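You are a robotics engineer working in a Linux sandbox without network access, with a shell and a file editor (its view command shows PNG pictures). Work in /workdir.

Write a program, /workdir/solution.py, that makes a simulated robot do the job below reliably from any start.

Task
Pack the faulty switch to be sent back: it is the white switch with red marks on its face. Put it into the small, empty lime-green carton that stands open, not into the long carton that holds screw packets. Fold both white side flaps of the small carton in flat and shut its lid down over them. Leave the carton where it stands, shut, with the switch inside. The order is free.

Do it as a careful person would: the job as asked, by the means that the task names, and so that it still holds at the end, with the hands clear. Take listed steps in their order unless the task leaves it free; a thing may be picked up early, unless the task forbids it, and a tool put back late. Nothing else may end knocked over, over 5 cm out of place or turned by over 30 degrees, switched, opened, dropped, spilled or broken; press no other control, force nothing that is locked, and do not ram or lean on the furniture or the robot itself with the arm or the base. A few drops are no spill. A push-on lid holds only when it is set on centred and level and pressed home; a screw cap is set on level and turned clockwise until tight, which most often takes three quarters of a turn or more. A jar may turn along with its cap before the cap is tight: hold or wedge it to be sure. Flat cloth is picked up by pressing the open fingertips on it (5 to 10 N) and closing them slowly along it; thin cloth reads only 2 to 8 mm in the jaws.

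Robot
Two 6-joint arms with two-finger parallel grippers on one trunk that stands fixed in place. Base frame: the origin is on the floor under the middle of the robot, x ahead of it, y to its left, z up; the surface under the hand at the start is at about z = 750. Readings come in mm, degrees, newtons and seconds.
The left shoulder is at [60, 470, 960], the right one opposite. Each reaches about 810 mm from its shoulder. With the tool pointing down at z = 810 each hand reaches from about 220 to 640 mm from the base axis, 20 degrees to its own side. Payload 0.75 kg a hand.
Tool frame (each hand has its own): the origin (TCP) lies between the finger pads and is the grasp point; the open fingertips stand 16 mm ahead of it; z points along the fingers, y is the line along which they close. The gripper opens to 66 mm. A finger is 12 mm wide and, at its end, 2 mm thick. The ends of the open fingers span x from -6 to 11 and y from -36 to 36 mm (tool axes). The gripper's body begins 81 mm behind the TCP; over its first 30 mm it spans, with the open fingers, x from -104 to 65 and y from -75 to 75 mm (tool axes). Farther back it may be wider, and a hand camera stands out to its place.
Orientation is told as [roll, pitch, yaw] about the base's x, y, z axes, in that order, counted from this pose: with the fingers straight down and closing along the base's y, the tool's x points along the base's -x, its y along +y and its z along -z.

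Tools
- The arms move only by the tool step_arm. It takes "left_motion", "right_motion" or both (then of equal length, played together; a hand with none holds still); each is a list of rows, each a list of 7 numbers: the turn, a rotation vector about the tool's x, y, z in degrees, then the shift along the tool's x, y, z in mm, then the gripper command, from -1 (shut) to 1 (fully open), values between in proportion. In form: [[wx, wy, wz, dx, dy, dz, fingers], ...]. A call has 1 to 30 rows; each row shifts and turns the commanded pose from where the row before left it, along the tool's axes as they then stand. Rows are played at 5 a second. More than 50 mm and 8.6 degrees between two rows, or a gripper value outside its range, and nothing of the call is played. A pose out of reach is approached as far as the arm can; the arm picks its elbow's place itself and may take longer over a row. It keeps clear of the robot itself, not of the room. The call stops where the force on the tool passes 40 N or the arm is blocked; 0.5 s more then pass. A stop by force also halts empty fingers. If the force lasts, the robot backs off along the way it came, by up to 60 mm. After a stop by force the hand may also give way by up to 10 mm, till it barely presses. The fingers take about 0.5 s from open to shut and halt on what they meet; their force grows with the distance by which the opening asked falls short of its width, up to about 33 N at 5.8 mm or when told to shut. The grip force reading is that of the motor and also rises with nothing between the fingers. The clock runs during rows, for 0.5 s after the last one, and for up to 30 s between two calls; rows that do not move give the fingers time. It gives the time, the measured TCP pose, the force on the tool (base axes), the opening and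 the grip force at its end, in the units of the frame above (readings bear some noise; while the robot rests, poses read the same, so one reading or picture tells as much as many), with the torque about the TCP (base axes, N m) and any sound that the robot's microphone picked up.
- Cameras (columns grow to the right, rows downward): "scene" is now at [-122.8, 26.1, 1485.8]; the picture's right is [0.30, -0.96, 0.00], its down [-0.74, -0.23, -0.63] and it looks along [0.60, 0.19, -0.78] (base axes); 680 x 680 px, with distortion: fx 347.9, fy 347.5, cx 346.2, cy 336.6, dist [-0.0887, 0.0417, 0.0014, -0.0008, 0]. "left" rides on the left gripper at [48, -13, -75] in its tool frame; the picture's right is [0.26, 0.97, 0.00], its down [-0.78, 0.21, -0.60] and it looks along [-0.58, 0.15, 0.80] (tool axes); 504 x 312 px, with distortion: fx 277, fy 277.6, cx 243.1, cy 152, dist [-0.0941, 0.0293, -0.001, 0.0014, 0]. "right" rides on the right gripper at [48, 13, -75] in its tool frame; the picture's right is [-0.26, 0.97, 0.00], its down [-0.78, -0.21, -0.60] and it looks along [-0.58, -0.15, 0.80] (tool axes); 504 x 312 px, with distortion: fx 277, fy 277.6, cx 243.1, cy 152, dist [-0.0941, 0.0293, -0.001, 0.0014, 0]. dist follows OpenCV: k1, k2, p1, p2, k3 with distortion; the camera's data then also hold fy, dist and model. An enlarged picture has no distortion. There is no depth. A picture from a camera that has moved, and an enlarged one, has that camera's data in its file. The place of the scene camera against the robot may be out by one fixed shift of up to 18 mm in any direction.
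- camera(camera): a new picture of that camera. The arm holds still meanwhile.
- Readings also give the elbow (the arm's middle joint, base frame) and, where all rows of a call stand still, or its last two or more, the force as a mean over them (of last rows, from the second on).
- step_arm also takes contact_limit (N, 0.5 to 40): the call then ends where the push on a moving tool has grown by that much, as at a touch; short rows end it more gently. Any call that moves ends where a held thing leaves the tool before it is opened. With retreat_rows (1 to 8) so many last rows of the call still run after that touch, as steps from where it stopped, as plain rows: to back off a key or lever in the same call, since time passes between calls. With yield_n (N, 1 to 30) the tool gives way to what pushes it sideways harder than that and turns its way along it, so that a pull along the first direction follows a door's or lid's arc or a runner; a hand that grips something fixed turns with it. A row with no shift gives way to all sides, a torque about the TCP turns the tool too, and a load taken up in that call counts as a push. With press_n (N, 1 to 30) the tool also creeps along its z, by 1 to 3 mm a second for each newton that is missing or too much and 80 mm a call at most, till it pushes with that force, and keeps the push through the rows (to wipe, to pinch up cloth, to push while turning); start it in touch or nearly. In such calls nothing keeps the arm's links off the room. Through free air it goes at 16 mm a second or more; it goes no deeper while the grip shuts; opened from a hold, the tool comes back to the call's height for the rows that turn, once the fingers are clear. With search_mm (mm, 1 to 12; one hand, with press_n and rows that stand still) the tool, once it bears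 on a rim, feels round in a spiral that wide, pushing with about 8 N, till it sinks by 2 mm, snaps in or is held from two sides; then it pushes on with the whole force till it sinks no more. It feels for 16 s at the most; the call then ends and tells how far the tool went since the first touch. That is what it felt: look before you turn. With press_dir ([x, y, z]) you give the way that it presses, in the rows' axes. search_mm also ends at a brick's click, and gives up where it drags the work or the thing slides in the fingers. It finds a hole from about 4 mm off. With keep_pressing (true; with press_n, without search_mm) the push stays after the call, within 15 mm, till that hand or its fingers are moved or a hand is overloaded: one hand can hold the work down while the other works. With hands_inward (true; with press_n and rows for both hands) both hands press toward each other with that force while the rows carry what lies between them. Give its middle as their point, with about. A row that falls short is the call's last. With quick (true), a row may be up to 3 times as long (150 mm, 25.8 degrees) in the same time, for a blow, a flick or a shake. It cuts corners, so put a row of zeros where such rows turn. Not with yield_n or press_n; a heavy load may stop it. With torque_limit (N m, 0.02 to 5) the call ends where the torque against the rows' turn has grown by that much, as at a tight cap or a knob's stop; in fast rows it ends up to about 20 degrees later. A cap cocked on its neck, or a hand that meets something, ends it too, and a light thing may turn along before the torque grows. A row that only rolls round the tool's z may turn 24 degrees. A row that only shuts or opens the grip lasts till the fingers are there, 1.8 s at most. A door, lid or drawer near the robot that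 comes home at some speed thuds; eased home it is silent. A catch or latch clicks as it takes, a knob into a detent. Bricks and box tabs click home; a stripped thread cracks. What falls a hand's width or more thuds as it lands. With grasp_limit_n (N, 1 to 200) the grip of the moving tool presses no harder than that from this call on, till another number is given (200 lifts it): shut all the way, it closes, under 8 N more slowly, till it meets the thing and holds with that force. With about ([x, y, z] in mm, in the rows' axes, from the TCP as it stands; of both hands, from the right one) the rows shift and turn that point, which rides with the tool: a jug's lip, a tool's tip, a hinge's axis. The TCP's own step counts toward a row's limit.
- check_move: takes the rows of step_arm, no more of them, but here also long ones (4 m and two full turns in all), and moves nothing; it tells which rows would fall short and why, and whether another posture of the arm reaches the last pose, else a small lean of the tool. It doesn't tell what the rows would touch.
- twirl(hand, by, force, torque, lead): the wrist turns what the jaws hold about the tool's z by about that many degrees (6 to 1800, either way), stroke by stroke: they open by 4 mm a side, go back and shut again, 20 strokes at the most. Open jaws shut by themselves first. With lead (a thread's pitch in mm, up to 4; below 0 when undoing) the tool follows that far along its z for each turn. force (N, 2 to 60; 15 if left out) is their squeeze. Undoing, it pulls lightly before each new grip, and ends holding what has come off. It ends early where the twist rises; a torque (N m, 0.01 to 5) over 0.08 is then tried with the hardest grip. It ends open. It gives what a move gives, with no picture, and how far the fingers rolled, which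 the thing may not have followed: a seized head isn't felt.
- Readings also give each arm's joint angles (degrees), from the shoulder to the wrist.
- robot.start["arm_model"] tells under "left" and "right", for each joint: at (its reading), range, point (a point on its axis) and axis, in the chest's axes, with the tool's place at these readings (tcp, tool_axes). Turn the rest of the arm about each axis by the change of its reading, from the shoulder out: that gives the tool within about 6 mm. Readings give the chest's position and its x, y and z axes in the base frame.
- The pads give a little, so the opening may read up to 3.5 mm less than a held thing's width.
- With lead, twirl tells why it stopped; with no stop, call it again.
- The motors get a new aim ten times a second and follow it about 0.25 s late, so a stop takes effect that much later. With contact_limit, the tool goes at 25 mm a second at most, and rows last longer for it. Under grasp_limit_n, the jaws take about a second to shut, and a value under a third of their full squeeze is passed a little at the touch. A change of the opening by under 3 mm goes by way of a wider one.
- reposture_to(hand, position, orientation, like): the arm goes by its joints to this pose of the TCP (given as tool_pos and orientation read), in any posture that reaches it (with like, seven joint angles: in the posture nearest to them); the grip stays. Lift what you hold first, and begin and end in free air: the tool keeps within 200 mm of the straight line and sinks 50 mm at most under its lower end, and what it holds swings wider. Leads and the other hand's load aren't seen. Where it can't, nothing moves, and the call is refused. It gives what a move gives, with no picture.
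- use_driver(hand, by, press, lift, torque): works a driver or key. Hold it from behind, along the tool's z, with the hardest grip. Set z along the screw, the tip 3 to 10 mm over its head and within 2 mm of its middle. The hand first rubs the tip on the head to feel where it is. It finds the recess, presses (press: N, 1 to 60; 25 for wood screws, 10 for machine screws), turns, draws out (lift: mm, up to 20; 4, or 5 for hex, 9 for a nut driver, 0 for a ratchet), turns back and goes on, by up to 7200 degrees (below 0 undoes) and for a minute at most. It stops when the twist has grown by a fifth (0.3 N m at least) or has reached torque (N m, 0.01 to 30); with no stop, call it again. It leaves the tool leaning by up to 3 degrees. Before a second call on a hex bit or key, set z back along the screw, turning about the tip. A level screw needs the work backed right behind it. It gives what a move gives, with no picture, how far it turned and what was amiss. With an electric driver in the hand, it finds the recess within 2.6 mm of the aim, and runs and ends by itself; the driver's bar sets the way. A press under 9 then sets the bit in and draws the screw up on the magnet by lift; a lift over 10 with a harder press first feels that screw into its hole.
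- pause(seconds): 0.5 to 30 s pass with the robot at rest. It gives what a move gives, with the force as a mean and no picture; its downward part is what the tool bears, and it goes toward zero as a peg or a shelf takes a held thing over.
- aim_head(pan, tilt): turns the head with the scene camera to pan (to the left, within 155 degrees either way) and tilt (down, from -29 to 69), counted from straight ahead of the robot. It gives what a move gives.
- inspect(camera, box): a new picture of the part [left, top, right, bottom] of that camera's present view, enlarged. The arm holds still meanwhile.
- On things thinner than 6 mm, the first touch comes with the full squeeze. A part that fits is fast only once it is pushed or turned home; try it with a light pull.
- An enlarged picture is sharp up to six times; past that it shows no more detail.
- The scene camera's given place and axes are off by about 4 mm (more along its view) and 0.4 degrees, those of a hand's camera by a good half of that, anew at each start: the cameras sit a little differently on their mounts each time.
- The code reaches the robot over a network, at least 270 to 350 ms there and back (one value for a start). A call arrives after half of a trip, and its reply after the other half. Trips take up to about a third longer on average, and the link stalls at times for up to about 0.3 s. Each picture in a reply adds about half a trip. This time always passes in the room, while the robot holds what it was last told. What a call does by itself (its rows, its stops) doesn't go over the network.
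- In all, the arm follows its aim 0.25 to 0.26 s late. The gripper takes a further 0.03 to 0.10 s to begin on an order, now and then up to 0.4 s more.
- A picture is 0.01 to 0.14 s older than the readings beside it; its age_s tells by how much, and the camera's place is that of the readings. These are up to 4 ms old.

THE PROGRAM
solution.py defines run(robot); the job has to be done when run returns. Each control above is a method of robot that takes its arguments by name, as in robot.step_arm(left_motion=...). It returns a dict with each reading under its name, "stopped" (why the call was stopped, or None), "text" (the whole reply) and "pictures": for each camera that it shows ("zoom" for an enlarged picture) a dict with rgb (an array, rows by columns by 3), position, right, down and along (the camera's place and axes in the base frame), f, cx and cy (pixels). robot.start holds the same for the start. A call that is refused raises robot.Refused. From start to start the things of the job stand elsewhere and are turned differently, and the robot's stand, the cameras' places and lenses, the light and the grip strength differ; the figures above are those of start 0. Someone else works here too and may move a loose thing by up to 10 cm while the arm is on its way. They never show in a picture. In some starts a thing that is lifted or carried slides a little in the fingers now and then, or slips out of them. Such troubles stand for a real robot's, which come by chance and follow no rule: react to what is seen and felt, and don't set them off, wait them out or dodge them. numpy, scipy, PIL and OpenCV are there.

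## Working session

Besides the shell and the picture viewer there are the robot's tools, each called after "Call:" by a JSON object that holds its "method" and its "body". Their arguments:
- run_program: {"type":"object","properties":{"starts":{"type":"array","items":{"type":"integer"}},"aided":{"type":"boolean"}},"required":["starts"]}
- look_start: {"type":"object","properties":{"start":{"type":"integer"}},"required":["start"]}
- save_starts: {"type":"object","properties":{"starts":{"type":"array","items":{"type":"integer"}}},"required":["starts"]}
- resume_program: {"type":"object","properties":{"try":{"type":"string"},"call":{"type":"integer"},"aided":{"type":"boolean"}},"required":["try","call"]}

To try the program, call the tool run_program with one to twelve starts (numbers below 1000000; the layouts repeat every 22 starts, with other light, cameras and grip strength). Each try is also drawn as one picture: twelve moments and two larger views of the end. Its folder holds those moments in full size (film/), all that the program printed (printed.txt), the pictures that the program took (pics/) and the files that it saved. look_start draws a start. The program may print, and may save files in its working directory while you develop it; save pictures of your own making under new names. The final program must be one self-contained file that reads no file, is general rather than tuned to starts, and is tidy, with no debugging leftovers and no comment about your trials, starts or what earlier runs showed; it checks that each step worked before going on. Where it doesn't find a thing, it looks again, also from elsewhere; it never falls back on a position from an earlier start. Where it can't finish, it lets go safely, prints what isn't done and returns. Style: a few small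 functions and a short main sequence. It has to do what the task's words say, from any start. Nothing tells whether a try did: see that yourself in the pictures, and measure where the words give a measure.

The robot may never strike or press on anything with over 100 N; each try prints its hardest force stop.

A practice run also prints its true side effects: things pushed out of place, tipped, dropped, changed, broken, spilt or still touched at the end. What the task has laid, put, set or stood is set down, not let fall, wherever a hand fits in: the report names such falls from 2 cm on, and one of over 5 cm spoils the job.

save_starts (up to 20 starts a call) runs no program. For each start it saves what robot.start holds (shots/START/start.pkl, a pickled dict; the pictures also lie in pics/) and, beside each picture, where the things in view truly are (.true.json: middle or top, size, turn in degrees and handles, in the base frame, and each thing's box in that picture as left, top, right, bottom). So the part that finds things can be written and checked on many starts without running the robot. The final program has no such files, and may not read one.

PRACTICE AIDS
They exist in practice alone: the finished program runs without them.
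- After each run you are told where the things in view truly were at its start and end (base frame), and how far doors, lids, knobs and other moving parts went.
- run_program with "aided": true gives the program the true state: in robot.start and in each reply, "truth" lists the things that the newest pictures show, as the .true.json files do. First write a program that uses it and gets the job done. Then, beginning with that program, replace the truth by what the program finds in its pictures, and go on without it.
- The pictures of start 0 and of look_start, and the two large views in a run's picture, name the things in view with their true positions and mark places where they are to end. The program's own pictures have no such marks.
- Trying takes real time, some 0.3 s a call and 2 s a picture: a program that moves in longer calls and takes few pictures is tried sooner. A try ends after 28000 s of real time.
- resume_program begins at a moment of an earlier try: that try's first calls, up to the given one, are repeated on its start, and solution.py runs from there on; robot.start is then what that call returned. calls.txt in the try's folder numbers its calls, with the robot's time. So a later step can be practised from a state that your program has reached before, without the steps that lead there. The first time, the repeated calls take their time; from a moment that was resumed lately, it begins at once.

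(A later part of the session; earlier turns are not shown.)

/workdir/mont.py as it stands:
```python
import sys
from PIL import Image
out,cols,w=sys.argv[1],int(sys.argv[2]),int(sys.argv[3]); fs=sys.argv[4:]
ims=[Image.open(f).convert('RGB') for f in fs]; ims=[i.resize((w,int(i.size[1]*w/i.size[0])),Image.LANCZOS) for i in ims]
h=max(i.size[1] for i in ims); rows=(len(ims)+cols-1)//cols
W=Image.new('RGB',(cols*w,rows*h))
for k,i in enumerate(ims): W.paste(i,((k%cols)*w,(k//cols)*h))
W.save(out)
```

Call:
{"method": "run_program", "body": {"starts": [88,89,90,91,92,93,94,95]}}

```text
start 88: the program ran to its end; ended at 228 s after 131 calls; force stops 0; side effects: none; picture: runs/022_start88/film.png
truly, at the start (base frame, mm): red-crossed returned switch middle [292.0, -86.0, 758.0], turned 73.0 degrees; small lime carton middle [394.0, 218.0, 784.0], turned 76.0 degrees; small lime carton left flap middle [358.0, 103.0, 839.0], turned to 130.2 degrees (shut 0.0, open 175.0); small lime carton right flap middle [415.0, 337.0, 839.0], turned to 130.0 degrees (shut 0.0, open 175.0); small lime carton lid middle [289.0, 244.0, 869.0], turned to 130.4 degrees (shut 0.0, open 170.0); blanking plate middle [454.0, -526.0, 768.0], turned 180.0 degrees; blanking plate middle [518.0, -515.0, 782.0], turned -97.0 degrees; blanking plate middle [503.0, -523.0, 766.0], turned 37.0 degrees; blanking plate middle [506.0, -550.0, 765.0], turned -180.0 degrees; spare phone middle [314.0, -568.0, 755.0], turned -82.0 degrees; green bottle cap middle [491.0, -588.0, 762.0], turned -90.0 degrees; blanking plate middle [542.0, -511.0, 764.0], turned -96.0 degrees; blue bottle cap middle [345.0, 399.0, 758.0], turned -90.0 degrees; fennel sachet middle [505.0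, -589.0, 754.0], its own corners [[464.0, -554.0, 754.0], [464.0, -624.0, 754.0], [545.0, -624.0, 754.0], [545.0, -554.0, 754.0]], 100% lying open; blanking plate middle [576.0, -539.0, 774.0], turned 152.0 degrees; earbud case lid middle [399.0, -668.0, 774.0], turned to -0.0 degrees (shut 0.0, open 100.0)
truly, at the end (base frame, mm): red-crossed returned switch middle [390.0, 194.0, 761.0], turned -13.0 degrees; small lime carton middle [393.0, 219.0, 784.0], turned 76.0 degrees; small lime carton left flap middle [371.0, 155.0, 814.0], turned to -0.0 degrees (shut 0.0, open 175.0); small lime carton right flap middle [402.0, 285.0, 814.0], turned to -0.0 degrees (shut 0.0, open 175.0); small lime carton lid middle [400.0, 217.0, 816.0], turned to -0.0 degrees (shut 0.0, open 170.0); blue bottle cap middle [345.0, 399.0, 758.0], turned -90.0 degrees; blanking plate middle [454.0, -526.0, 768.0], turned 180.0 degrees; blanking plate middle [518.0, -515.0, 782.0], turned -97.0 degrees; spare phone middle [314.0, -568.0, 755.0], turned -82.0 degrees; blanking plate middle [503.0, -523.0, 766.0], turned 37.0 degrees; blanking plate middle [506.0, -550.0, 765.0], turned -180.0 degrees; green bottle cap middle [491.0, -588.0, 762.0], turned -90.0 degrees; earbud case lid middle [399.0, -668.0, 774.0], turned to -0.0 degrees (shut 0.0, open 100.0); blanking plate middle [542.0, -511.0, 764.0], turned -96.0 degrees; fennel sachet middle [505.0, -589.0, 754.0], its own corners [[464.0, -554.0, 754.0], [464.0, -624.0, 754.0], [545.0, -624.0, 754.0], [545.0, -554.0, 754.0]], 100% lying open; earbud case middle [399.0, -666.0, 760.0], turned -42.0 degrees
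truly, parts that move: small lime carton left flap turns from 0 (shut) to 175 (open) degrees: 130.2 at the start, -0 to 130.2 on the way, -0 at the end; small lime carton right flap turns from 0 (shut) to 175 (open) degrees: 130 at the start, -0 to 130.2 on the way, -0 at the end; small lime carton lid turns from 0 (shut) to 170 (open) degrees: 130.4 at the start, -0 to 131.2 on the way, -0 at the end; earbud case lid turns from 0 (shut) to 100 (open) degrees: -0 at the start, -0 to -0 on the way, -0 at the end; piano switch rocker turns from 0 (shut) to 10 (open) degrees: 0 at the start, 0 to 0 on the way, -0 at the end; piano switch rocker turns from 0 (shut) to 10 (open) degrees: -0 at the start, -0 to -0 on the way, -0 at the end; piano switch rocker turns from 0 (shut) to 10 (open) degrees: 0 at the start, 0 to 0 on the way, 0 at the end
Done: the switch is in the carton, with the flaps folded in and the lid shut.

start 89: the program ran to its end; ended at 243 s after 127 calls; force stops 0; side effects: none; picture: runs/022_start89/film.png
truly, at the start (base frame, mm): red-crossed returned switch middle [438.0, -184.0, 758.0], turned -64.0 degrees; small lime carton middle [375.0, 59.0, 782.0], turned -76.0 degrees; small lime carton left flap middle [353.0, 177.0, 838.0], turned to 130.0 degrees (shut 0.0, open 175.0); small lime carton right flap middle [410.0, -56.0, 838.0], turned to 130.0 degrees (shut 0.0, open 175.0); small lime carton lid middle [478.0, 84.0, 870.0], turned to 130.2 degrees (shut 0.0, open 170.0); blue bottle cap middle [345.0, 389.0, 758.0], turned -90.0 degrees; clear wrapper middle [549.0, 264.0, 756.0], its own corners [[491.0, 238.0, 756.0], [597.0, 223.0, 753.0], [607.0, 289.0, 760.0], [502.0, 307.0, 753.0]], 100%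 lying open; clear wrapper middle [554.0, 166.0, 755.0], its own corners [[495.0, 186.0, 753.0], [565.0, 104.0, 753.0], [614.0, 150.0, 755.0], [546.0, 227.0, 757.0]], 98% lying open; piano switch rocker middle [438.0, -184.0, 769.0], turned to 0.0 degrees (shut 0.0, open 10.0); clear wrapper middle [583.0, 360.0, 757.0], its own corners [[529.0, 375.0, 755.0], [583.0, 305.0, 755.0], [638.0, 345.0, 762.0], [585.0, 415.0, 758.0]], 100% lying open; green card scrap middle [510.0, -16.0, 753.0], its own corners [[481.0, 0.0, 753.0], [516.0, -49.0, 753.0], [539.0, -32.0, 752.0], [504.0, 16.0, 754.0]], 100% lying open; clear wrapper middle [660.0, 258.0, 756.0], its own corners [[646.0, 198.0, 755.0], [718.0, 253.0, 756.0], [672.0, 316.0, 767.0], [603.0, 268.0, 754.0]], 98% lying open; small brown card middle [635.0, 350.0, 753.0], its own corners [[488.0, 246.0, 753.0], [788.0, 255.0, 752.0], [781.0, 455.0, 752.0], [482.0, 446.0, 752.0]], 100% lying open; clear wrapper middle [672.0, 168.0, 756.0], its own corners [[660.0, 110.0, 766.0], [734.0, 168.0, 759.0], [682.0, 227.0, 753.0], [612.0, 170.0, 752.0]], 100% lying open; clear wrapper middle [534.0, -125.0, 754.0], its own corners [[563.0, -182.0, 752.0], [580.0, -83.0, 752.0], [510.0, -67.0, 755.0], [485.0, -164.0, 752.0]], 98% lying open
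truly, at the end (base frame, mm): red-crossed returned switch middle [352.0, 45.0, 760.0], turned -165.0 degrees; small lime carton middle [356.0, 48.0, 782.0], turned -74.0 degrees; small lime carton left flap middle [344.0, 114.0, 813.0], turned to -0.0 degrees (shut 0.0, open 175.0); small lime carton right flap middle [381.0, -14.0, 813.0], turned to -0.0 degrees (shut 0.0, open 175.0); small lime carton lid middle [349.0, 46.0, 815.0], turned to -0.0 degrees (shut 0.0, open 170.0); blue bottle cap middle [345.0, 389.0, 758.0], turned -90.0 degrees; blanking plate middle [454.0, -526.0, 768.0], turned 180.0 degrees; spare phone middle [314.0, -568.0, 755.0], turned -82.0 degrees; blanking plate middle [518.0, -515.0, 782.0], turned -97.0 degrees; blanking plate middle [503.0, -523.0, 766.0], turned 37.0 degrees; blanking plate middle [505.0, -550.0, 765.0], turned -180.0 degrees; green bottle cap middle [491.0, -588.0, 762.0], turned -90.0 degrees; earbud case lid middle [399.0, -668.0, 774.0], turned to -0.0 degrees (shut 0.0, open 100.0); blanking plate middle [542.0, -511.0, 764.0], turned -97.0 degrees; fennel sachet middle [504.0, -589.0, 754.0], its own corners [[464.0, -554.0, 754.0], [464.0, -624.0, 754.0], [545.0, -624.0, 754.0], [545.0, -554.0, 754.0]], 100% lying open; earbud case middle [399.0, -667.0, 760.0], turned -42.0 degrees
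truly, parts that move: small lime carton left flap turns from 0 (shut) to 175 (open) degrees: 130 at the start, -0 to 130.1 on the way, -0 at the end; small lime carton right flap turns from 0 (shut) to 175 (open) degrees: 130 at the start, -0 to 130.2 on the way, -0 at the end; small lime carton lid turns from 0 (shut) to 170 (open) degrees: 130.2 at the start, -0 to 135.8 on the way, -0 at the end; piano switch rocker turns from 0 (shut) to 10 (open) degrees: 0 at the start, 0 to 0 on the way, 0 at the end; earbud case lid turns from 0 (shut) to 100 (open) degrees: -0 at the start, -0 to -0 on the way, -0 at the end; piano switch rocker turns from 0 (shut) to 10 (open) degrees: 0 at the start, 0 to 0 on the way, 0 at the end; piano switch rocker turns from 0 (shut) to 10 (open) degrees: 0 at the start, 0 to 0 on the way, 0 at the end; piano switch rocker turns from 0 (shut) to 10 (open) degrees: 0 at the start, 0 to 0 on the way, 0 at the end
Done: the switch is in the carton, with the flaps folded in and the lid shut.

start 90: the program ran to its end; ended at 236 s after 123 calls; force stops 0; side effects: none; picture: runs/022_start90/film.png
truly, at the start (base frame, mm): red-crossed returned switch middle [254.0, -483.0, 758.0], turned -30.0 degrees; small lime carton middle [360.0, -111.0, 782.0], turned -75.0 degrees; small lime carton left flap middle [336.0, 7.0, 838.0], turned to 130.0 degrees (shut 0.0, open 175.0); small lime carton right flap middle [398.0, -225.0, 838.0], turned to 130.0 degrees (shut 0.0, open 175.0); small lime carton lid middle [463.0, -83.0, 870.0], turned to 130.2 degrees (shut 0.0, open 170.0); blue bottle cap middle [345.0, 111.0, 758.0], turned -90.0 degrees; piano switch rocker middle [254.0, -483.0, 769.0], turned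 to 0.0 degrees (shut 0.0, open 10.0); clear wrapper middle [554.0, 117.0, 755.0], its own corners [[495.0, 136.0, 753.0], [565.0, 54.0, 753.0], [614.0, 100.0, 755.0], [546.0, 178.0, 757.0]], 98% lying open; clear wrapper middle [598.0, 11.0, 755.0], its own corners [[552.0, -14.0, 752.0], [626.0, -32.0, 764.0], [645.0, 32.0, 752.0], [567.0, 55.0, 754.0]], 95% lying open; blanking plate middle [454.0, -576.0, 768.0], turned 180.0 degrees; clear wrapper middle [549.0, 214.0, 756.0], its own corners [[491.0, 188.0, 756.0], [597.0, 173.0, 753.0], [607.0, 239.0, 760.0], [502.0, 257.0, 753.0]], 100% lying open; blanking plate middle [518.0, -565.0, 782.0], turned -97.0 degrees; spare phone middle [314.0, -618.0, 755.0], turned -82.0 degrees; blanking plate middle [503.0, -573.0, 766.0], turned 37.0 degrees
truly, at the end (base frame, mm): small lime carton middle [361.0, -111.0, 782.0], turned -76.0 degrees; small lime carton left flap middle [351.0, -45.0, 813.0], turned to 0.0 degrees (shut 0.0, open 175.0); small lime carton right flap middle [384.0, -174.0, 813.0], turned to 0.0 degrees (shut 0.0, open 175.0); small lime carton lid middle [354.0, -113.0, 815.0], turned to -0.0 degrees (shut 0.0, open 170.0); blanking plate middle [454.0, -576.0, 768.0], turned 180.0 degrees; blanking plate middle [518.0, -565.0, 782.0], turned -97.0 degrees; spare phone middle [314.0, -618.0, 755.0], turned -82.0 degrees; blanking plate middle [503.0, -573.0, 766.0], turned 37.0 degrees; blanking plate middle [506.0, -600.0, 765.0], turned -180.0 degrees; blanking plate middle [542.0, -561.0, 764.0], turned -96.0 degrees; green bottle cap middle [491.0, -638.0, 762.0], turned -90.0 degrees; red tester power switch middle [290.0, 755.0, 807.0], turned to -7.0 degrees (shut -7.0, open 7.0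); blanking plate middle [576.0, -589.0, 774.0], turned 152.0 degrees; fennel sachet middle [505.0, -639.0, 754.0], its own corners [[464.0, -604.0, 754.0], [464.0, -674.0, 754.0], [545.0, -674.0, 754.0], [545.0, -604.0, 754.0]], 100% lying open; earbud case lid middle [399.0, -718.0, 774.0], turned to -0.0 degrees (shut 0.0, open 100.0); socket insert middle [571.0, -578.0, 760.0], turned 7.0 degrees
truly, parts that move: small lime carton left flap turns from 0 (shut) to 175 (open) degrees: 130 at the start, -0 to 130.1 on the way, 0 at the end; small lime carton right flap turns from 0 (shut) to 175 (open) degrees: 130 at the start, -0 to 130.2 on the way, 0 at the end; small lime carton lid turns from 0 (shut) to 170 (open) degrees: 130.2 at the start, -0 to 131 on the way, -0 at the end; piano switch rocker turns from 0 (shut) to 10 (open) degrees: 0 at the start, 0 to 0 on the way, 0 at the end; earbud case lid turns from 0 (shut) to 100 (open) degrees: -0 at the start, -0 to -0 on the way, -0 at the end; red tester power switch turns from -7 (shut) to 7 (open) degrees: -7 at the start, -7 to -7 on the way, -7 at the end; piano switch rocker turns from 0 (shut) to 10 (open) degrees: 0 at the start, 0 to 0 on the way, 0 at the end; piano switch rocker turns from 0 (shut) to 10 (open) degrees: 0 at the start, 0 to 0 on the way, 0 at the end
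Done: the switch is in the carton, with the flaps folded in and the lid shut.

start 91: the program ran to its end; ended at 309 s after 141 calls; force stops 0; side effects: none; picture: runs/022_start91/film.png
truly, at the start (base frame, mm): red-crossed returned switch middle [371.0, -246.0, 758.0], turned -106.0 degrees; small lime carton middle [363.0, 37.0, 782.0], turned 15.0 degrees; small lime carton left flap middle [245.0, 12.0, 838.0], turned to 130.0 degrees (shut 0.0, open 175.0); small lime carton right flap middle [477.0, 75.0, 838.0], turned to 130.0 degrees (shut 0.0, open 175.0); small lime carton lid middle [335.0, 140.0, 870.0], turned to 130.2 degrees (shut 0.0, open 170.0); piano switch rocker middle [371.0, -246.0, 769.0], turned to 0.0 degrees (shut 0.0, open 10.0); blue bottle cap middle [395.0, 301.0, 758.0], turned -90.0 degrees; clear wrapper middle [584.0, -75.0, 754.0], its own corners [[613.0, -132.0, 752.0], [630.0, -33.0, 752.0], [560.0, -17.0, 755.0], [535.0, -113.0, 752.0]], 98% lying open; green card scrap middle [560.0, 34.0, 753.0], its own corners [[531.0, 50.0, 753.0], [566.0, 2.0, 753.0], [589.0, 18.0, 752.0], [554.0, 66.0, 754.0]], 100% lying open; clear wrapper middle [604.0, 217.0, 755.0], its own corners [[545.0, 236.0, 753.0], [615.0, 154.0, 753.0], [664.0, 200.0, 755.0], [596.0, 278.0, 757.0]], 98% lying open; clear wrapper middle [599.0, 314.0, 756.0], its own corners [[541.0, 288.0, 756.0], [647.0, 273.0, 753.0], [657.0, 339.0, 760.0], [552.0, 357.0, 753.0]], 100% lying open; clear wrapper middle [648.0, 111.0, 755.0], its own corners [[602.0, 86.0, 752.0], [676.0, 68.0, 764.0], [695.0, 132.0, 752.0], [617.0, 155.0, 754.0]], 95% lying open; wrapped screw packet middle [666.0, -226.0, 757.0], its own corners [[684.0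, -241.0, 757.0], [675.0, -204.0, 756.0], [647.0, -211.0, 757.0], [657.0, -248.0, 757.0]], 100% lying open
truly, at the end (base frame, mm): red-crossed returned switch middle [370.0, 32.0, 760.0], turned 105.0 degrees; small lime carton middle [365.0, 35.0, 782.0], turned 15.0 degrees; small lime carton left flap middle [299.0, 25.0, 813.0], turned to 0.0 degrees (shut 0.0, open 175.0); small lime carton right flap middle [427.0, 59.0, 813.0], turned to 0.0 degrees (shut 0.0, open 175.0); small lime carton lid middle [367.0, 29.0, 815.0], turned to -0.0 degrees (shut 0.0, open 170.0); spare phone middle [364.0, -518.0, 755.0], turned -82.0 degrees; blanking plate middle [504.0, -476.0, 768.0], turned 180.0 degrees; earbud case lid middle [449.0, -618.0, 774.0], turned to -0.0 degrees (shut 0.0, open 100.0); blue bottle cap middle [395.0, 301.0, 758.0], turned -90.0 degrees; earbud case middle [449.0, -616.0, 760.0], turned -42.0 degrees; blanking plate middle [568.0, -465.0, 782.0], turned -97.0 degrees; blanking plate middle [553.0, -473.0, 766.0], turned 37.0 degrees; green bottle cap middle [541.0, -538.0, 762.0], turned -90.0 degrees; blanking plate middle [556.0, -500.0, 765.0], turned -180.0 degrees; fennel sachet middle [555.0, -539.0, 754.0], its own corners [[514.0, -504.0, 754.0], [514.0, -574.0, 754.0], [595.0, -574.0, 754.0], [595.0, -504.0, 754.0]], 100% lying open; blanking plate middle [592.0, -461.0, 764.0], turned -96.0 degrees
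truly, parts that move: small lime carton left flap turns from 0 (shut) to 175 (open) degrees: 130 at the start, -0 to 130 on the way, 0 at the end; small lime carton right flap turns from 0 (shut) to 175 (open) degrees: 130 at the start, -0 to 130.2 on the way, 0 at the end; small lime carton lid turns from 0 (shut) to 170 (open) degrees: 130.2 at the start, -0 to 130.7 on the way, -0 at the end; piano switch rocker turns from 0 (shut) to 10 (open) degrees: 0 at the start, 0 to 0 on the way, 0 at the end; earbud case lid turns from 0 (shut) to 100 (open) degrees: -0 at the start, -0 to -0 on the way, -0 at the end; piano switch rocker turns from 0 (shut) to 10 (open) degrees: 0 at the start, 0 to 0 on the way, 0 at the end; piano switch rocker turns from 0 (shut) to 10 (open) degrees: 0 at the start, 0 to 0 on the way, 0 at the end; piano switch rocker turns from 0 (shut) to 10 (open) degrees: 0 at the start, 0 to 0 on the way, 0 at the end
Setback: the small carton was not found
Done: the switch is in the carton, with the flaps folded in and the lid shut.

start 92: the program ran to its end; ended at 230 s after 122 calls; force stops 0; side effects: none; picture: runs/022_start92/film.png
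truly, at the start (base frame, mm): red-crossed returned switch middle [357.0, -210.0, 758.0], turned 174.0 degrees; small lime carton middle [389.0, -19.0, 782.0], turned -35.0 degrees; small lime carton left flap middle [295.0, 55.0, 838.0], turned to 130.0 degrees (shut 0.0, open 175.0); small lime carton right flap middle [491.0, -82.0, 838.0], turned to 130.0 degrees (shut 0.0, open 175.0); small lime carton lid middle [450.0, 68.0, 870.0], turned to 130.2 degrees (shut 0.0, open 170.0); piano switch rocker middle [357.0, -210.0, 769.0], turned to 0.0 degrees (shut 0.0, open 10.0); blue bottle cap middle [395.0, 238.0, 758.0], turned -90.0 degrees; clear wrapper middle [604.0, 166.0, 755.0], its own corners [[545.0, 186.0, 753.0], [615.0, 104.0, 753.0], [664.0, 150.0, 755.0], [596.0, 227.0, 757.0]], 98% lying open; clear wrapper middle [599.0, 264.0, 756.0], its own corners [[541.0, 238.0, 756.0], [647.0, 223.0, 753.0], [657.0, 289.0, 760.0], [552.0, 307.0, 753.0]], 100% lying open; clear wrapper middle [584.0, -125.0, 754.0], its own corners [[613.0, -182.0, 752.0], [630.0, -83.0, 752.0], [560.0, -67.0, 755.0], [535.0, -164.0, 752.0]], 98% lying open
truly, at the end (base frame, mm): red-crossed returned switch middle [384.0, -18.0, 760.0], turned -125.0 degrees; small lime carton middle [388.0, -19.0, 782.0], turned -35.0 degrees; small lime carton left flap middle [337.0, 24.0, 813.0], turned to 0.0 degrees (shut 0.0, open 175.0); small lime carton right flap middle [446.0, -51.0, 813.0], turned to 0.0 degrees (shut 0.0, open 175.0); small lime carton lid middle [384.0, -25.0, 815.0], turned to -0.0 degrees (shut 0.0, open 170.0); spare phone middle [364.0, -568.0, 755.0], turned -82.0 degrees; blanking plate middle [504.0, -526.0, 768.0], turned 180.0 degrees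; blanking plate middle [568.0, -515.0, 782.0], turned -97.0 degrees; earbud case lid middle [449.0, -668.0, 774.0], turned to -0.0 degrees (shut 0.0, open 100.0); blanking plate middle [553.0, -523.0, 766.0], turned 37.0 degrees; blanking plate middle [555.0, -550.0, 765.0], turned -180.0 degrees; earbud case middle [449.0, -667.0, 760.0], turned -42.0 degrees; green bottle cap middle [541.0, -588.0, 762.0], turned -90.0 degrees; blue bottle cap middle [395.0, 238.0, 758.0], turned -90.0 degrees; blanking plate middle [592.0, -511.0, 764.0], turned -97.0 degrees; fennel sachet middle [554.0, -589.0, 754.0], its own corners [[514.0, -554.0, 754.0], [514.0, -624.0, 754.0], [595.0, -624.0, 754.0], [595.0, -554.0, 754.0]], 100% lying open
truly, parts that move: small lime carton left flap turns from 0 (shut) to 175 (open) degrees: 130 at the start, -0 to 130.1 on the way, 0 at the end; small lime carton right flap turns from 0 (shut) to 175 (open) degrees: 130 at the start, -0 to 130.2 on the way, 0 at the end; small lime carton lid turns from 0 (shut) to 170 (open) degrees: 130.2 at the start, -0 to 130.8 on the way, -0 at the end; piano switch rocker turns from 0 (shut) to 10 (open) degrees: 0 at the start, 0 to 0 on the way, 0 at the end; earbud case lid turns from 0 (shut) to 100 (open) degrees: -0 at the start, -0 to -0 on the way, -0 at the end; red tester power switch turns from -7 (shut) to 7 (open) degrees: -7 at the start, -7 to -7 on the way, -7 at the end; piano switch rocker turns from 0 (shut) to 10 (open) degrees: 0 at the start, 0 to 0 on the way, 0 at the end; piano switch rocker turns from 0 (shut) to 10 (open) degrees: 0 at the start, 0 to 0 on the way, 0 at the end
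Done: the switch is in the carton, with the flaps folded in and the lid shut.

start 93: the program ran to its end; ended at 226 s after 120 calls; force stops 0; side effects: none; picture: runs/022_start93/film.png
truly, at the start (base frame, mm): red-crossed returned switch middle [306.0, -291.0, 758.0], turned 66.0 degrees; small lime carton middle [320.0, -58.0, 782.0], turned 107.0 degrees; small lime carton left flap middle [349.0, -175.0, 838.0], turned to 130.0 degrees (shut 0.0, open 175.0); small lime carton right flap middle [278.0, 54.0, 838.0], turned to 130.0 degrees (shut 0.0, open 175.0); small lime carton lid middle [218.0, -90.0, 870.0], turned to 130.2 degrees (shut 0.0, open 170.0); green card scrap middle [460.0, -66.0, 753.0], its own corners [[431.0, -50.0, 753.0], [466.0, -99.0, 753.0], [489.0, -82.0, 752.0], [454.0, -34.0, 754.0]], 100% lying open; clear wrapper middle [504.0, 116.0, 755.0], its own corners [[445.0, 136.0, 753.0], [515.0, 54.0, 753.0], [564.0, 100.0, 755.0], [496.0, 178.0, 757.0]], 98% lying open; blue bottle cap middle [295.0, 209.0, 758.0], turned -90.0 degrees; clear wrapper middle [548.0, 11.0, 755.0], its own corners [[502.0, -14.0, 752.0], [576.0, -32.0, 764.0], [595.0, 32.0, 752.0], [517.0, 55.0, 754.0]], 95% lying open; clear wrapper middle [499.0, 214.0, 756.0], its own corners [[441.0, 188.0, 756.0], [547.0, 173.0, 753.0], [557.0, 239.0, 760.0], [452.0, 257.0, 753.0]], 100% lying open; clear wrapper middle [484.0, -175.0, 754.0], its own corners [[513.0, -232.0, 752.0], [530.0, -133.0, 752.0], [460.0, -117.0, 755.0], [435.0, -214.0, 752.0]], 98% lying open; piano switch rocker middle [609.0, -66.0, 771.0], turned to 0.0 degrees (shut 0.0, open 10.0); wrapped piano switch middle [609.0, -66.0, 761.0], turned -35.0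 degrees; clear wrapper middle [622.0, 118.0, 756.0], its own corners [[610.0, 60.0, 766.0], [684.0, 118.0, 759.0], [632.0, 177.0, 753.0], [562.0, 120.0, 752.0]], 100% lying open; piano switch rocker middle [306.0, -291.0, 769.0], turned to 0.0 degrees (shut 0.0, open 10.0); clear switch sleeve middle [625.0, -77.0, 761.0], its own corners [[564.0, -61.0, 762.0], [662.0, -129.0, 757.0], [686.0, -95.0, 757.0], [589.0, -26.0, 762.0]], 85% lying open
truly, at the end (base frame, mm): red-crossed returned switch middle [321.0, -54.0, 760.0], turned -161.0 degrees; small lime carton middle [321.0, -56.0, 782.0], turned 107.0 degrees; small lime carton left flap middle [334.0, -122.0, 813.0], turned to -0.0 degrees (shut 0.0, open 175.0); small lime carton right flap middle [294.0, 5.0, 813.0], turned to -0.0 degrees (shut 0.0, open 175.0); small lime carton lid middle [328.0, -54.0, 815.0], turned to -0.0 degrees (shut 0.0, open 170.0); blanking plate middle [404.0, -576.0, 768.0], turned 180.0 degrees; blanking plate middle [468.0, -565.0, 782.0], turned -97.0 degrees; blanking plate middle [453.0, -573.0, 766.0], turned 37.0 degrees; blanking plate middle [455.0, -600.0, 765.0], turned -180.0 degrees; spare phone middle [264.0, -618.0, 755.0], turned -82.0 degrees; blanking plate middle [492.0, -561.0, 764.0], turned -97.0 degrees; green bottle cap middle [441.0, -638.0, 762.0], turned -90.0 degrees; blanking plate middle [526.0, -589.0, 774.0], turned 152.0 degrees; torn-open carton middle [562.0, 500.0, 753.0], its own corners [[431.0, 404.0, 754.0], [686.0, 396.0, 757.0], [693.0, 595.0, 752.0], [438.0, 604.0, 754.0]], 100% lying open; socket insert middle [521.0, -578.0, 760.0], turned 7.0 degrees; fennel sachet middle [454.0, -639.0, 754.0], its own corners [[414.0, -604.0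, 754.0], [414.0, -674.0, 754.0], [495.0, -674.0, 754.0], [495.0, -604.0, 754.0]], 100% lying open
truly, parts that move: small lime carton left flap turns from 0 (shut) to 175 (open) degrees: 130 at the start, -0 to 130.1 on the way, -0 at the end; small lime carton right flap turns from 0 (shut) to 175 (open) degrees: 130 at the start, -0 to 130.2 on the way, -0 at the end; small lime carton lid turns from 0 (shut) to 170 (open) degrees: 130.2 at the start, -0 to 130.8 on the way, -0 at the end; piano switch rocker turns from 0 (shut) to 10 (open) degrees: 0 at the start, 0 to 0 on the way, 0 at the end; piano switch rocker turns from 0 (shut) to 10 (open) degrees: 0 at the start, 0 to 0 on the way, 0 at the end; piano switch rocker turns from 0 (shut) to 10 (open) degrees: 0 at the start, 0 to 0 on the way, 0 at the end; red tester power switch turns from -7 (shut) to 7 (open) degrees: -7 at the start, -7 to -7 on the way, -7 at the end; piano switch rocker turns from 0 (shut) to 10 (open) degrees: 0 at the start, 0 to 0 on the way, 0 at the end
Done: the switch is in the carton, with the flaps folded in and the lid shut.

start 94: the program ran to its end; ended at 249 s after 130 calls; force stops 0; side effects: none; picture: runs/022_start94/film.png
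truly, at the start (base frame, mm): red-crossed returned switch middle [420.0, -26.0, 758.0], turned 83.0 degrees; small lime carton middle [284.0, 105.0, 782.0], turned -101.0 degrees; small lime carton left flap middle [313.0, 222.0, 838.0], turned to 130.0 degrees (shut 0.0, open 175.0); small lime carton right flap middle [268.0, -14.0, 838.0], turned to 130.0 degrees (shut 0.0, open 175.0); small lime carton lid middle [389.0, 85.0, 870.0], turned to 130.2 degrees (shut 0.0, open 170.0); piano switch rocker middle [420.0, -26.0, 769.0], turned to 0.0 degrees (shut 0.0, open 10.0); green card scrap middle [510.0, -16.0, 753.0], its own corners [[481.0, 0.0, 753.0], [516.0, -49.0, 753.0], [539.0, -32.0, 752.0], [504.0, 16.0, 754.0]], 100% lying open; clear wrapper middle [534.0, -125.0, 754.0], its own corners [[563.0, -182.0, 752.0], [580.0, -83.0, 752.0], [510.0, -67.0, 755.0], [485.0, -164.0, 752.0]], 98% lying open; clear wrapper middle [598.0, 61.0, 755.0], its own corners [[552.0, 36.0, 752.0], [626.0, 18.0, 764.0], [645.0, 82.0, 752.0], [567.0, 105.0, 754.0]], 95% lying open; blue bottle cap middle [345.0, 411.0, 758.0], turned -90.0 degrees; clear wrapper middle [554.0, 166.0, 755.0], its own corners [[495.0, 186.0, 753.0], [565.0, 104.0, 753.0], [614.0, 150.0, 755.0], [546.0, 227.0, 757.0]], 98% lying open; piano switch rocker middle [659.0, -16.0, 771.0], turned to 0.0 degrees (shut 0.0, open 10.0); wrapped piano switch middle [659.0, -16.0, 761.0], turned -35.0 degrees; clear switch sleeve middle [675.0, -27.0, 761.0], its own corners [[614.0, -11.0, 762.0], [712.0, -79.0, 757.0], [736.0, -45.0, 757.0], [639.0, 24.0, 762.0]], 85% lying open; piano switch rocker middle [667.0, -146.0, 771.0], turned to 0.0 degrees (shut 0.0, open 10.0); wrapped piano switch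 middle [667.0, -146.0, 761.0], turned -110.0 degrees
truly, at the end (base frame, mm): red-crossed returned switch middle [291.0, 102.0, 760.0], turned -11.0 degrees; small lime carton middle [283.0, 105.0, 782.0], turned -100.0 degrees; small lime carton left flap middle [302.0, 169.0, 813.0], turned to 0.1 degrees (shut 0.0, open 175.0); small lime carton right flap middle [278.0, 38.0, 813.0], turned to 0.1 degrees (shut 0.0, open 175.0); small lime carton lid middle [276.0, 106.0, 815.0], turned to -0.0 degrees (shut 0.0, open 170.0); blue bottle cap middle [345.0, 411.0, 758.0], turned -90.0 degrees; blanking plate middle [454.0, -526.0, 768.0], turned 180.0 degrees; spare phone middle [314.0, -568.0, 755.0], turned -82.0 degrees; blanking plate middle [518.0, -515.0, 782.0], turned -97.0 degrees; blanking plate middle [503.0, -523.0, 766.0], turned 37.0 degrees; blanking plate middle [505.0, -550.0, 765.0], turned -180.0 degrees; green bottle cap middle [491.0, -588.0, 762.0], turned -90.0 degrees; earbud case lid middle [399.0, -668.0, 774.0], turned to -0.0 degrees (shut 0.0, open 100.0); blanking plate middle [542.0, -511.0, 764.0], turned -97.0 degrees; earbud case middle [399.0, -667.0, 760.0], turned -42.0 degrees; fennel sachet middle [504.0, -589.0, 754.0], its own corners [[464.0, -554.0, 754.0], [464.0, -624.0, 754.0], [545.0, -624.0, 754.0], [545.0, -554.0, 754.0]], 100% lying open
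truly, parts that move: small lime carton left flap turns from 0 (shut) to 175 (open) degrees: 130 at the start, -0 to 130.1 on the way, 0.1 at the end; small lime carton right flap turns from 0 (shut) to 175 (open) degrees: 130 at the start, -0 to 130.2 on the way, 0.1 at the end; small lime carton lid turns from 0 (shut) to 170 (open) degrees: 130.2 at the start, -0 to 130.8 on the way, -0 at the end; piano switch rocker turns from 0 (shut) to 10 (open) degrees: 0 at the start, 0 to 0 on the way, 0 at the end; piano switch rocker turns from 0 (shut) to 10 (open) degrees: 0 at the start, 0 to 0 on the way, 0 at the end; piano switch rocker turns from 0 (shut) to 10 (open) degrees: 0 at the start, 0 to 0 on the way, 0 at the end; earbud case lid turns from 0 (shut) to 100 (open) degrees: -0 at the start, -0 to -0 on the way, -0 at the end; piano switch rocker turns from 0 (shut) to 10 (open) degrees: 0 at the start, 0 to 0 on the way, 0 at the end
Done: the switch is in the carton, with the flaps folded in and the lid shut.

start 95: the program ran to its end; ended at 241 s after 128 calls; force stops 0; side effects: none; picture: runs/022_start95/film.png
truly, at the start (base frame, mm): red-crossed returned switch middle [401.0, -210.0, 758.0], turned -37.0 degrees; small lime carton middle [331.0, -34.0, 782.0], turned 32.0 degrees; small lime carton left flap middle [225.0, -91.0, 838.0], turned to 130.0 degrees (shut 0.0, open 175.0); small lime carton right flap middle [429.0, 35.0, 838.0], turned to 130.0 degrees (shut 0.0, open 175.0); small lime carton lid middle [275.0, 57.0, 870.0], turned to 130.2 degrees (shut 0.0, open 170.0); piano switch rocker middle [401.0, -210.0, 769.0], turned to 0.0 degrees (shut 0.0, open 10.0); blue bottle cap middle [345.0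, 177.0, 758.0], turned -90.0 degrees; clear wrapper middle [534.0, -75.0, 754.0], its own corners [[563.0, -132.0, 752.0], [580.0, -33.0, 752.0], [510.0, -17.0, 755.0], [485.0, -113.0, 752.0]], 98% lying open; green card scrap middle [510.0, 34.0, 753.0], its own corners [[481.0, 50.0, 753.0], [516.0, 2.0, 753.0], [539.0, 18.0, 752.0], [504.0, 66.0, 754.0]], 100% lying open; blanking plate middle [454.0, -476.0, 768.0], turned 180.0 degrees; blanking plate middle [518.0, -465.0, 782.0], turned -97.0 degrees; wrapped screw packet middle [616.0, -226.0, 757.0], its own corners [[634.0, -241.0, 757.0], [625.0, -204.0, 756.0], [597.0, -211.0, 757.0], [607.0, -248.0, 757.0]], 100% lying open; piano switch rocker middle [629.0, -277.0, 771.0], turned to 0.0 degrees (shut 0.0, open 10.0); clear switch sleeve middle [624.0, -258.0, 761.0], its own corners [[660.0, -309.0, 762.0], [628.0, -194.0, 759.0], [589.0, -204.0, 759.0], [619.0, -320.0, 762.0]], 83% lying open; wrapped piano switch middle [629.0, -277.0, 761.0], turned 105.0 degrees; blanking plate middle [503.0, -473.0, 766.0], turned 37.0 degrees
truly, at the end (base frame, mm): red-crossed returned switch middle [343.0, -40.0, 760.0], turned -55.0 degrees; small lime carton middle [340.0, -39.0, 782.0], turned 33.0 degrees; small lime carton left flap middle [280.0, -70.0, 813.0], turned to 0.0 degrees (shut 0.0, open 175.0); small lime carton right flap middle [392.0, 3.0, 813.0], turned to 0.0 degrees (shut 0.0, open 175.0); small lime carton lid middle [344.0, -45.0, 815.0], turned to -0.0 degrees (shut 0.0, open 170.0); spare phone middle [314.0, -518.0, 755.0], turned -82.0 degrees; blanking plate middle [454.0, -476.0, 768.0], turned 180.0 degrees; earbud case lid middle [399.0, -618.0, 774.0], turned to -0.0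 degrees (shut 0.0, open 100.0); blanking plate middle [518.0, -465.0, 782.0], turned -97.0 degrees; earbud case middle [399.0, -616.0, 760.0], turned -42.0 degrees; green bottle cap middle [491.0, -538.0, 762.0], turned -90.0 degrees; blanking plate middle [503.0, -473.0, 766.0], turned 37.0 degrees; blanking plate middle [506.0, -500.0, 765.0], turned -180.0 degrees; fennel sachet middle [505.0, -539.0, 754.0], its own corners [[464.0, -504.0, 754.0], [464.0, -574.0, 754.0], [545.0, -574.0, 754.0], [545.0, -504.0, 754.0]], 100% lying open; blanking plate middle [542.0, -461.0, 764.0], turned -96.0 degrees; blanking plate middle [576.0, -489.0, 774.0], turned 152.0 degrees
truly, parts that move: small lime carton left flap turns from 0 (shut) to 175 (open) degrees: 130 at the start, -0 to 130.1 on the way, 0 at the end; small lime carton right flap turns from 0 (shut) to 175 (open) degrees: 130 at the start, -0 to 130.2 on the way, 0 at the end; small lime carton lid turns from 0 (shut) to 170 (open) degrees: 130.2 at the start, -0 to 130.8 on the way, -0 at the end; piano switch rocker turns from 0 (shut) to 10 (open) degrees: 0 at the start, 0 to 0 on the way, 0 at the end; piano switch rocker turns from 0 (shut) to 10 (open) degrees: 0 at the start, 0 to 0 on the way, 0 at the end; earbud case lid turns from 0 (shut) to 100 (open) degrees: -0 at the start, -0 to -0 on the way, -0 at the end; piano switch rocker turns from 0 (shut) to 10 (open) degrees: 0 at the start, 0 to 0 on the way, 0 at the end; piano switch rocker turns from 0 (shut) to 10 (open) degrees: -0 at the start, -0 to -0 on the way, -0 at the end
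Done: the switch is in the carton, with the flaps folded in and the lid shut.
```

```bash
cd /workdir; echo == 91; grep "^fit\|^sight\|^trouble" runs/022_start91/log.txt | sed 's/\[[-0-9. inf]*\]\?$//' | cut -c1-100 | sed -n '8,40p'; echo == 89;  grep "^fit\|^sight\|^trouble" runs/022_start89/log.txt | sed 's/\[[-0-9. inf]*\]\?$//' | cut -c1-100 | tail -8; tac runs/022_start89/log.txt | sed '/^sight/q' | tac | grep "^play" | head -15 | cut -c1-110
```

```text
== 91
fit 6 139.78702807426453 [369.4  33.  749.9] 14.9 [130.9 130.  130.5] 
fit 7 121.04259204864502 [369.6  33.1 750.1] 14.9 [131.  130.  130.6] 
fit 8 146.39274621009827 [369.5  33.  749.9] 14.9 [131.2 130.  130.6] 
fit 9 144.88050651550293 [369.4  33.  749.9] 14.9 [131.2 130.  130.6] 
fit 10 93.22475135326385 [370.2  32.8 749.3] 15.1 [131.2 130.  130.6] 
sight left [8.6 2.5 0.6] [0.6 0.8 0.9] 
fit 11 -177.89546871185303 [372.1  32.9 749.8] 15.5 [131.2 130.  130.7] 
fit 12 -103.51539421081543 [ 547.8 -286.2  750. ] -88.0 [131.2 130.  130.6] 
fit 13 150.98712539672852 [369.8  33.2 749.9] 15.0 [  0.  130.  130.7] 
fit 14 154.99289417266846 [369.8  33.2 749.9] 15.0 [  0.  130.  130.8] 
fit 15 106.19852304458618 [370.2  33.2 750.4] 15.1 [ -0.  130.  130.8] 
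sight left [8.9 2.9 1. ] [ 0.3  0.5 -0.4] 
fit 16 147.5019474029541 [369.8  33.2 749.9] 15.0 [  0.  130.  130.8] 
fit 17 179.7090563774109 [370.6  32.3 750.1] 14.8 [  0.  -0. 131.] 
fit 18 178.63833141326904 [370.6  32.3 750. ] 14.8 [  0.   -0.  131.1] 
fit 19 132.00460416078568 [370.7  32.6 750.7] 14.8 [ -0.   -0.  131.1] 
sight left [9.1 3.2 0.8] [-0.2 -0.1 -0.8] 
fit 20 180.0740613937378 [370.6  32.4 750. ] 14.8 [  0.   -0.  131.1] 
fit 21 31.684612274169922 [371.6  33.1 749.9] 14.9 [0. 0. 0.] 
fit 22 -107.62348651885986 [545.3 536.9 750. ] 143.4 [-0.  0. -0.] 
fit 23 -101.59740829467773 [532.9 563.  750. ] 102.7 [-2.3  0.  11.9] 
fit 24 -84.79209518432617 [533.1 567.5 750. ] 98.4 [0.8 0.  9.6] 
fit 25 48.8099582195282 [345.6 -11.4 750. ] -74.3 [ -3.9  -5.8 161.5] 
fit 26 -1.9705352783203125 [347.4 -11.8 750. ] -74.2 [ 0.   0.  -0.1] 
trouble the small carton was not found
fit 27 110.04180717468262 [374.2  35.4 750.2] 15.1 [0.  0.  0.1] 
== 89
sight right [-3.9 -5.1  2.6] [-1.   0.5  0.6] 
fit 15 171.92787408828735 [368.2  56.1 750.1] -76.2 [ -0.1 130.7 130. ] 
fit 16 184.89269959926605 [369.   57.1 750.2] -76.2 [ -0.1  -0.  130. ] 
fit 17 179.70071971416473 [368.9  57.1 750.2] -76.2 [ -0.1  -0.  130. ] 
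fit 18 183.00165390968323 [373.9  56.6 748.5] -76.0 [  0.   0. 130.] 
sight left [-4.2  4.7  0.1] [12.8 -0.2  7.5] 
fit 19 162.26036155223846 [368.9  57.1 750.3] -76.2 [ -0.1  -0.  130. ] 
fit 20 95.9812428150326 [349.9  49.3 750.1] -73.9 [0.  0.  0.2] 
play l 208.1 travel<fold [541 102 926  -3 -17  14] err [-0.4 -0.6  0.1] Fz -6.0 gap 0.0   
play l 211.1 fold<persist [532  84 858  -5 -16  14] err [-3.5  0.1 -2.4] Fz -0.6 gap 0.0   
play l 212.9 fold<persist [513  86 868  -9 -13  14] err [ -0.1   1.6 -14.1] Fz -3.2 gap 0.0   
play l 214.8 fold<persist [488  82 905 -10 -12  14] err [-0.3 -0.1 -3.1] Fz 1.4 gap 0.0   
play l 216.7 fold<persist [460  76 922  -9 -13  14] err [ 1.5 -0.5 -1.5] Fz 3.0 gap 0.0   
play l 218.5 fold<persist [427  71 922  -8 -12  14] err [-0.1  0.3  2.1] Fz 2.3 gap 0.0   
play l 220.4 fold<persist [397  65 910  -7 -10  14] err [-1.4  1.1  1.6] Fz 0.0 gap 0.0   
play l 222.3 fold<persist [374  58 892  -5  -7  14] err [-0.2 -0.  -0.2] Fz -0.3 gap 0.0   
play l 224.2 fold<persist [354  53 873  -3  -5  14] err [ 0.2 -0.1  2.2] Fz 5.1 gap 0.0   
play l 226.1 fold<persist [342  51 844  -2  -2  14] err [0.3 0.4 0. ] Fz 5.2 gap 0.0   
play l 227.3 fold<persist [339  49 834  -1  -1  14] err [ 1.2 -0.3  1.1] Fz 6.6 gap 0.0   
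play l 228.6 fold<persist [336  49 825   0   0  14] err [-0.2  0.  -0. ] Fz 2.9 gap 0.0   
play l 229.7 press<fold [337  48 824   0   0  14] err [ 0.3 -0.7  1.3] Fz 5.3 gap 0.0   
play l 230.8 press<fold [337  49 822   0   0  14] err [ 0.  -0.6  1.4] Fz 6.4 gap 0.0   
play l 231.8 press<fold [337  48 821   0   0  14] err [ 0.2 -0.6  3.1] Fz 9.2 gap 0.0   
```

```bash
cd /workdir; grep "^sight" runs/022_start89/log.txt; a=runs/022_start91; b=runs/022_start89; python3 mont.py /tmp/m.png 3 500 $a/fit21.png $a/fit27.png $a/fit22.png $b/fit18.png $(ls $b/fit*.png | sed -n 4p) $b/fit19.png
```

```text
sight right [0. 0. 0.] [-3.9 -5.1  2.6] [-0.7  2.6 -0.3]
sight left [0. 0. 0.] [-4.6  3.6  2.2] [-0.4  1.9 -3.9]
sight left [-4.6  3.6  2.2] [ 0.9  2.  -4.3] [-0.7  0.2 -0.1]
sight right [-3.9 -5.1  2.6] [-1.   0.5  0.6] [-0.3 -0.1 -0.1]
sight left [-4.2  4.7  0.1] [12.8 -0.2  7.5] [ 0.2  3.7 -0.2]
```

View /tmp/m.png

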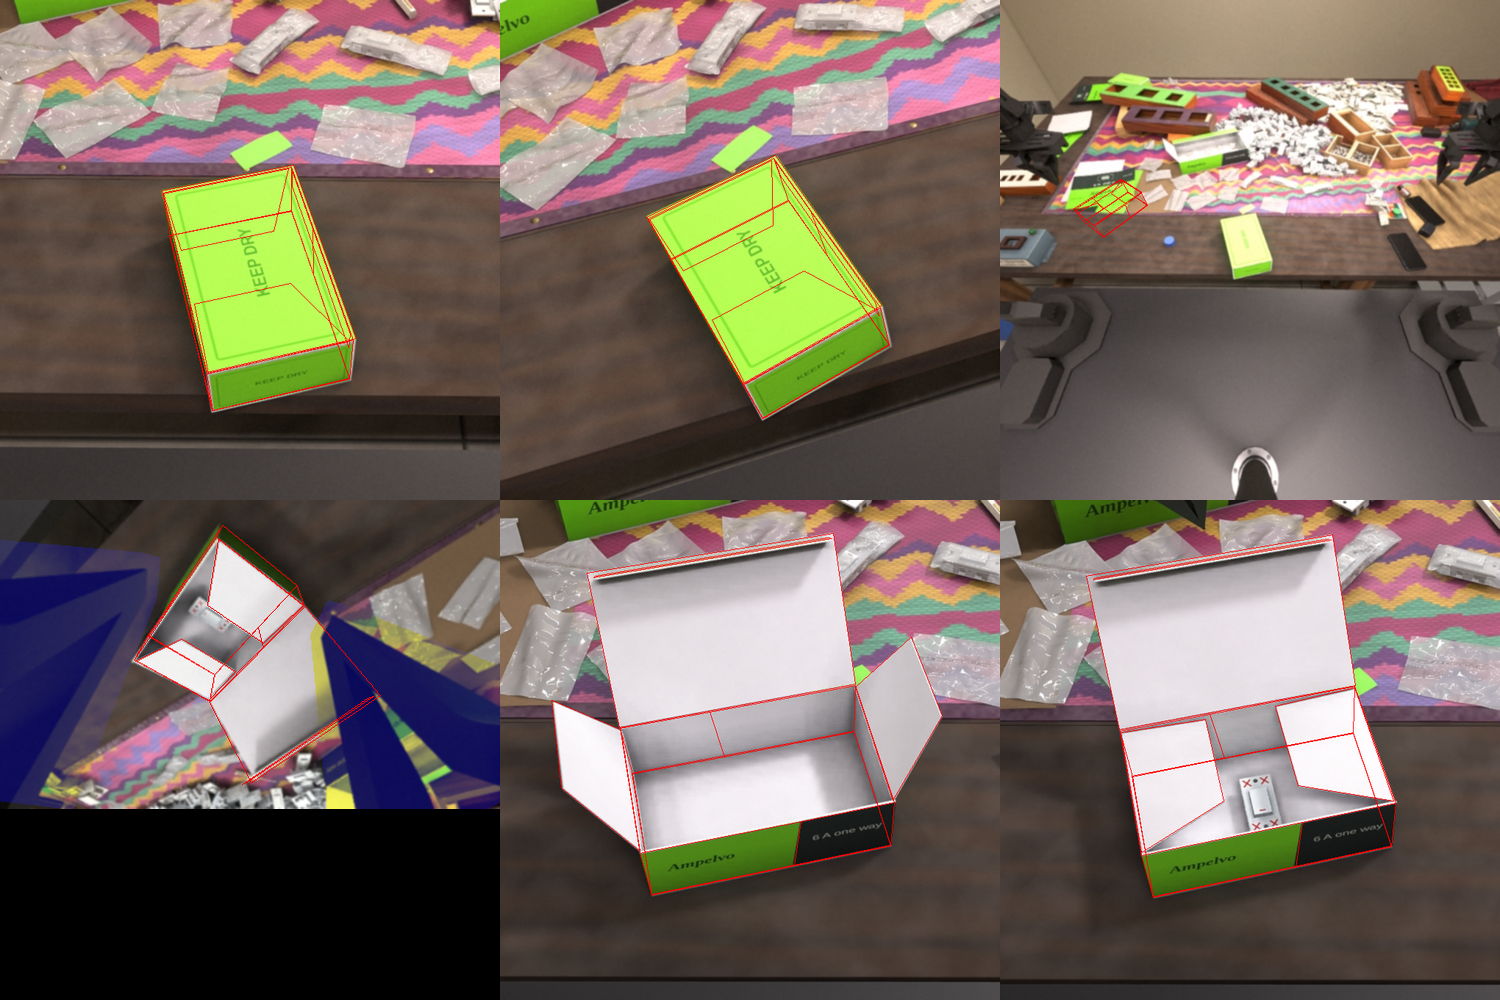

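```bash
cd /workdir; python3 - <<'EOF'
import glob,re,numpy as np,collections
num=lambda s:np.array([float(x) for x in re.findall(r'-?\d+\.?\d*',s)])
G=collections.defaultdict(list)
for d in sorted(glob.glob('runs/018_*')+glob.glob('runs/022_*')):
    seen=collections.Counter(); flat=0; out=[]
    for l in open(d+'/log.txt'):
        m=re.match(r'fit \d+ (\S+) \[.*?\] \S+ \[(.*?)\]',l)
        if m: flat=(num(m.group(2))<20).sum(); sup=float(m.group(1))
        m=re.match(r'sight (\w+) \[.*?\] \[(.*?)\] \[(.*?)\]',l)
        if m:
            seen[m.group(1)]+=1
            if seen[m.group(1)]>1 and flat<3:
                e=np.linalg.norm(num(m.group(2))); G[flat].append(e); out.append(f'{m.group(1)[0]}{flat}:{e:.1f}/{sup:.0f}')
    print(d[5:],*out)
for k in sorted(G): print(k,np.round(sorted(G[k]),1))
EOF
python3 mkreg.py
```

```text
018_start68 r0:0.7/96 r1:0.4/117 r2:4.6/164
018_start71 r0:4.8/126 l1:0.8/194 r2:1.6/153
018_start76 l0:0.6/146 l1:1.4/154 l2:1.5/164
018_start77 r0:1.0/112 r1:0.9/122 r2:3.9/172
018_start81 r0:1.7/211 l1:1.7/173 l2:3.1/210
018_start83 l0:6.8/171 r1:0.9/122 r2:4.0/162
022_start88 l0:1.5/135 l1:4.4/148 l2:2.7/139
022_start89 l0:4.8/129 r1:1.3/146 l2:14.8/183
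022_start90 r0:1.4/107 r1:1.1/128 r2:5.0/177
022_start91 l0:1.3/93 l1:0.7/106 l2:0.8/132
022_start92 l0:1.2/209 r1:0.8/117 l2:2.2/218
022_start93 r0:1.0/130 l1:2.0/210 r2:2.1/172
022_start94 l0:1.2/131 l1:3.6/164 l2:3.8/180
022_start95 r0:2.4/191 l1:0.9/121 r2:6.7/204
0 [0.6 0.7 1.  1.  1.2 1.2 1.3 1.4 1.5 1.7 2.4 4.8 4.8 6.8]
1 [0.4 0.7 0.8 0.8 0.9 0.9 0.9 1.1 1.3 1.4 1.7 2.  3.6 4.4]
2 [ 0.8  1.5  1.6  2.1  2.2  2.7  3.1  3.8  3.9  4.   4.6  5.   6.7 14.8]
676 219
```

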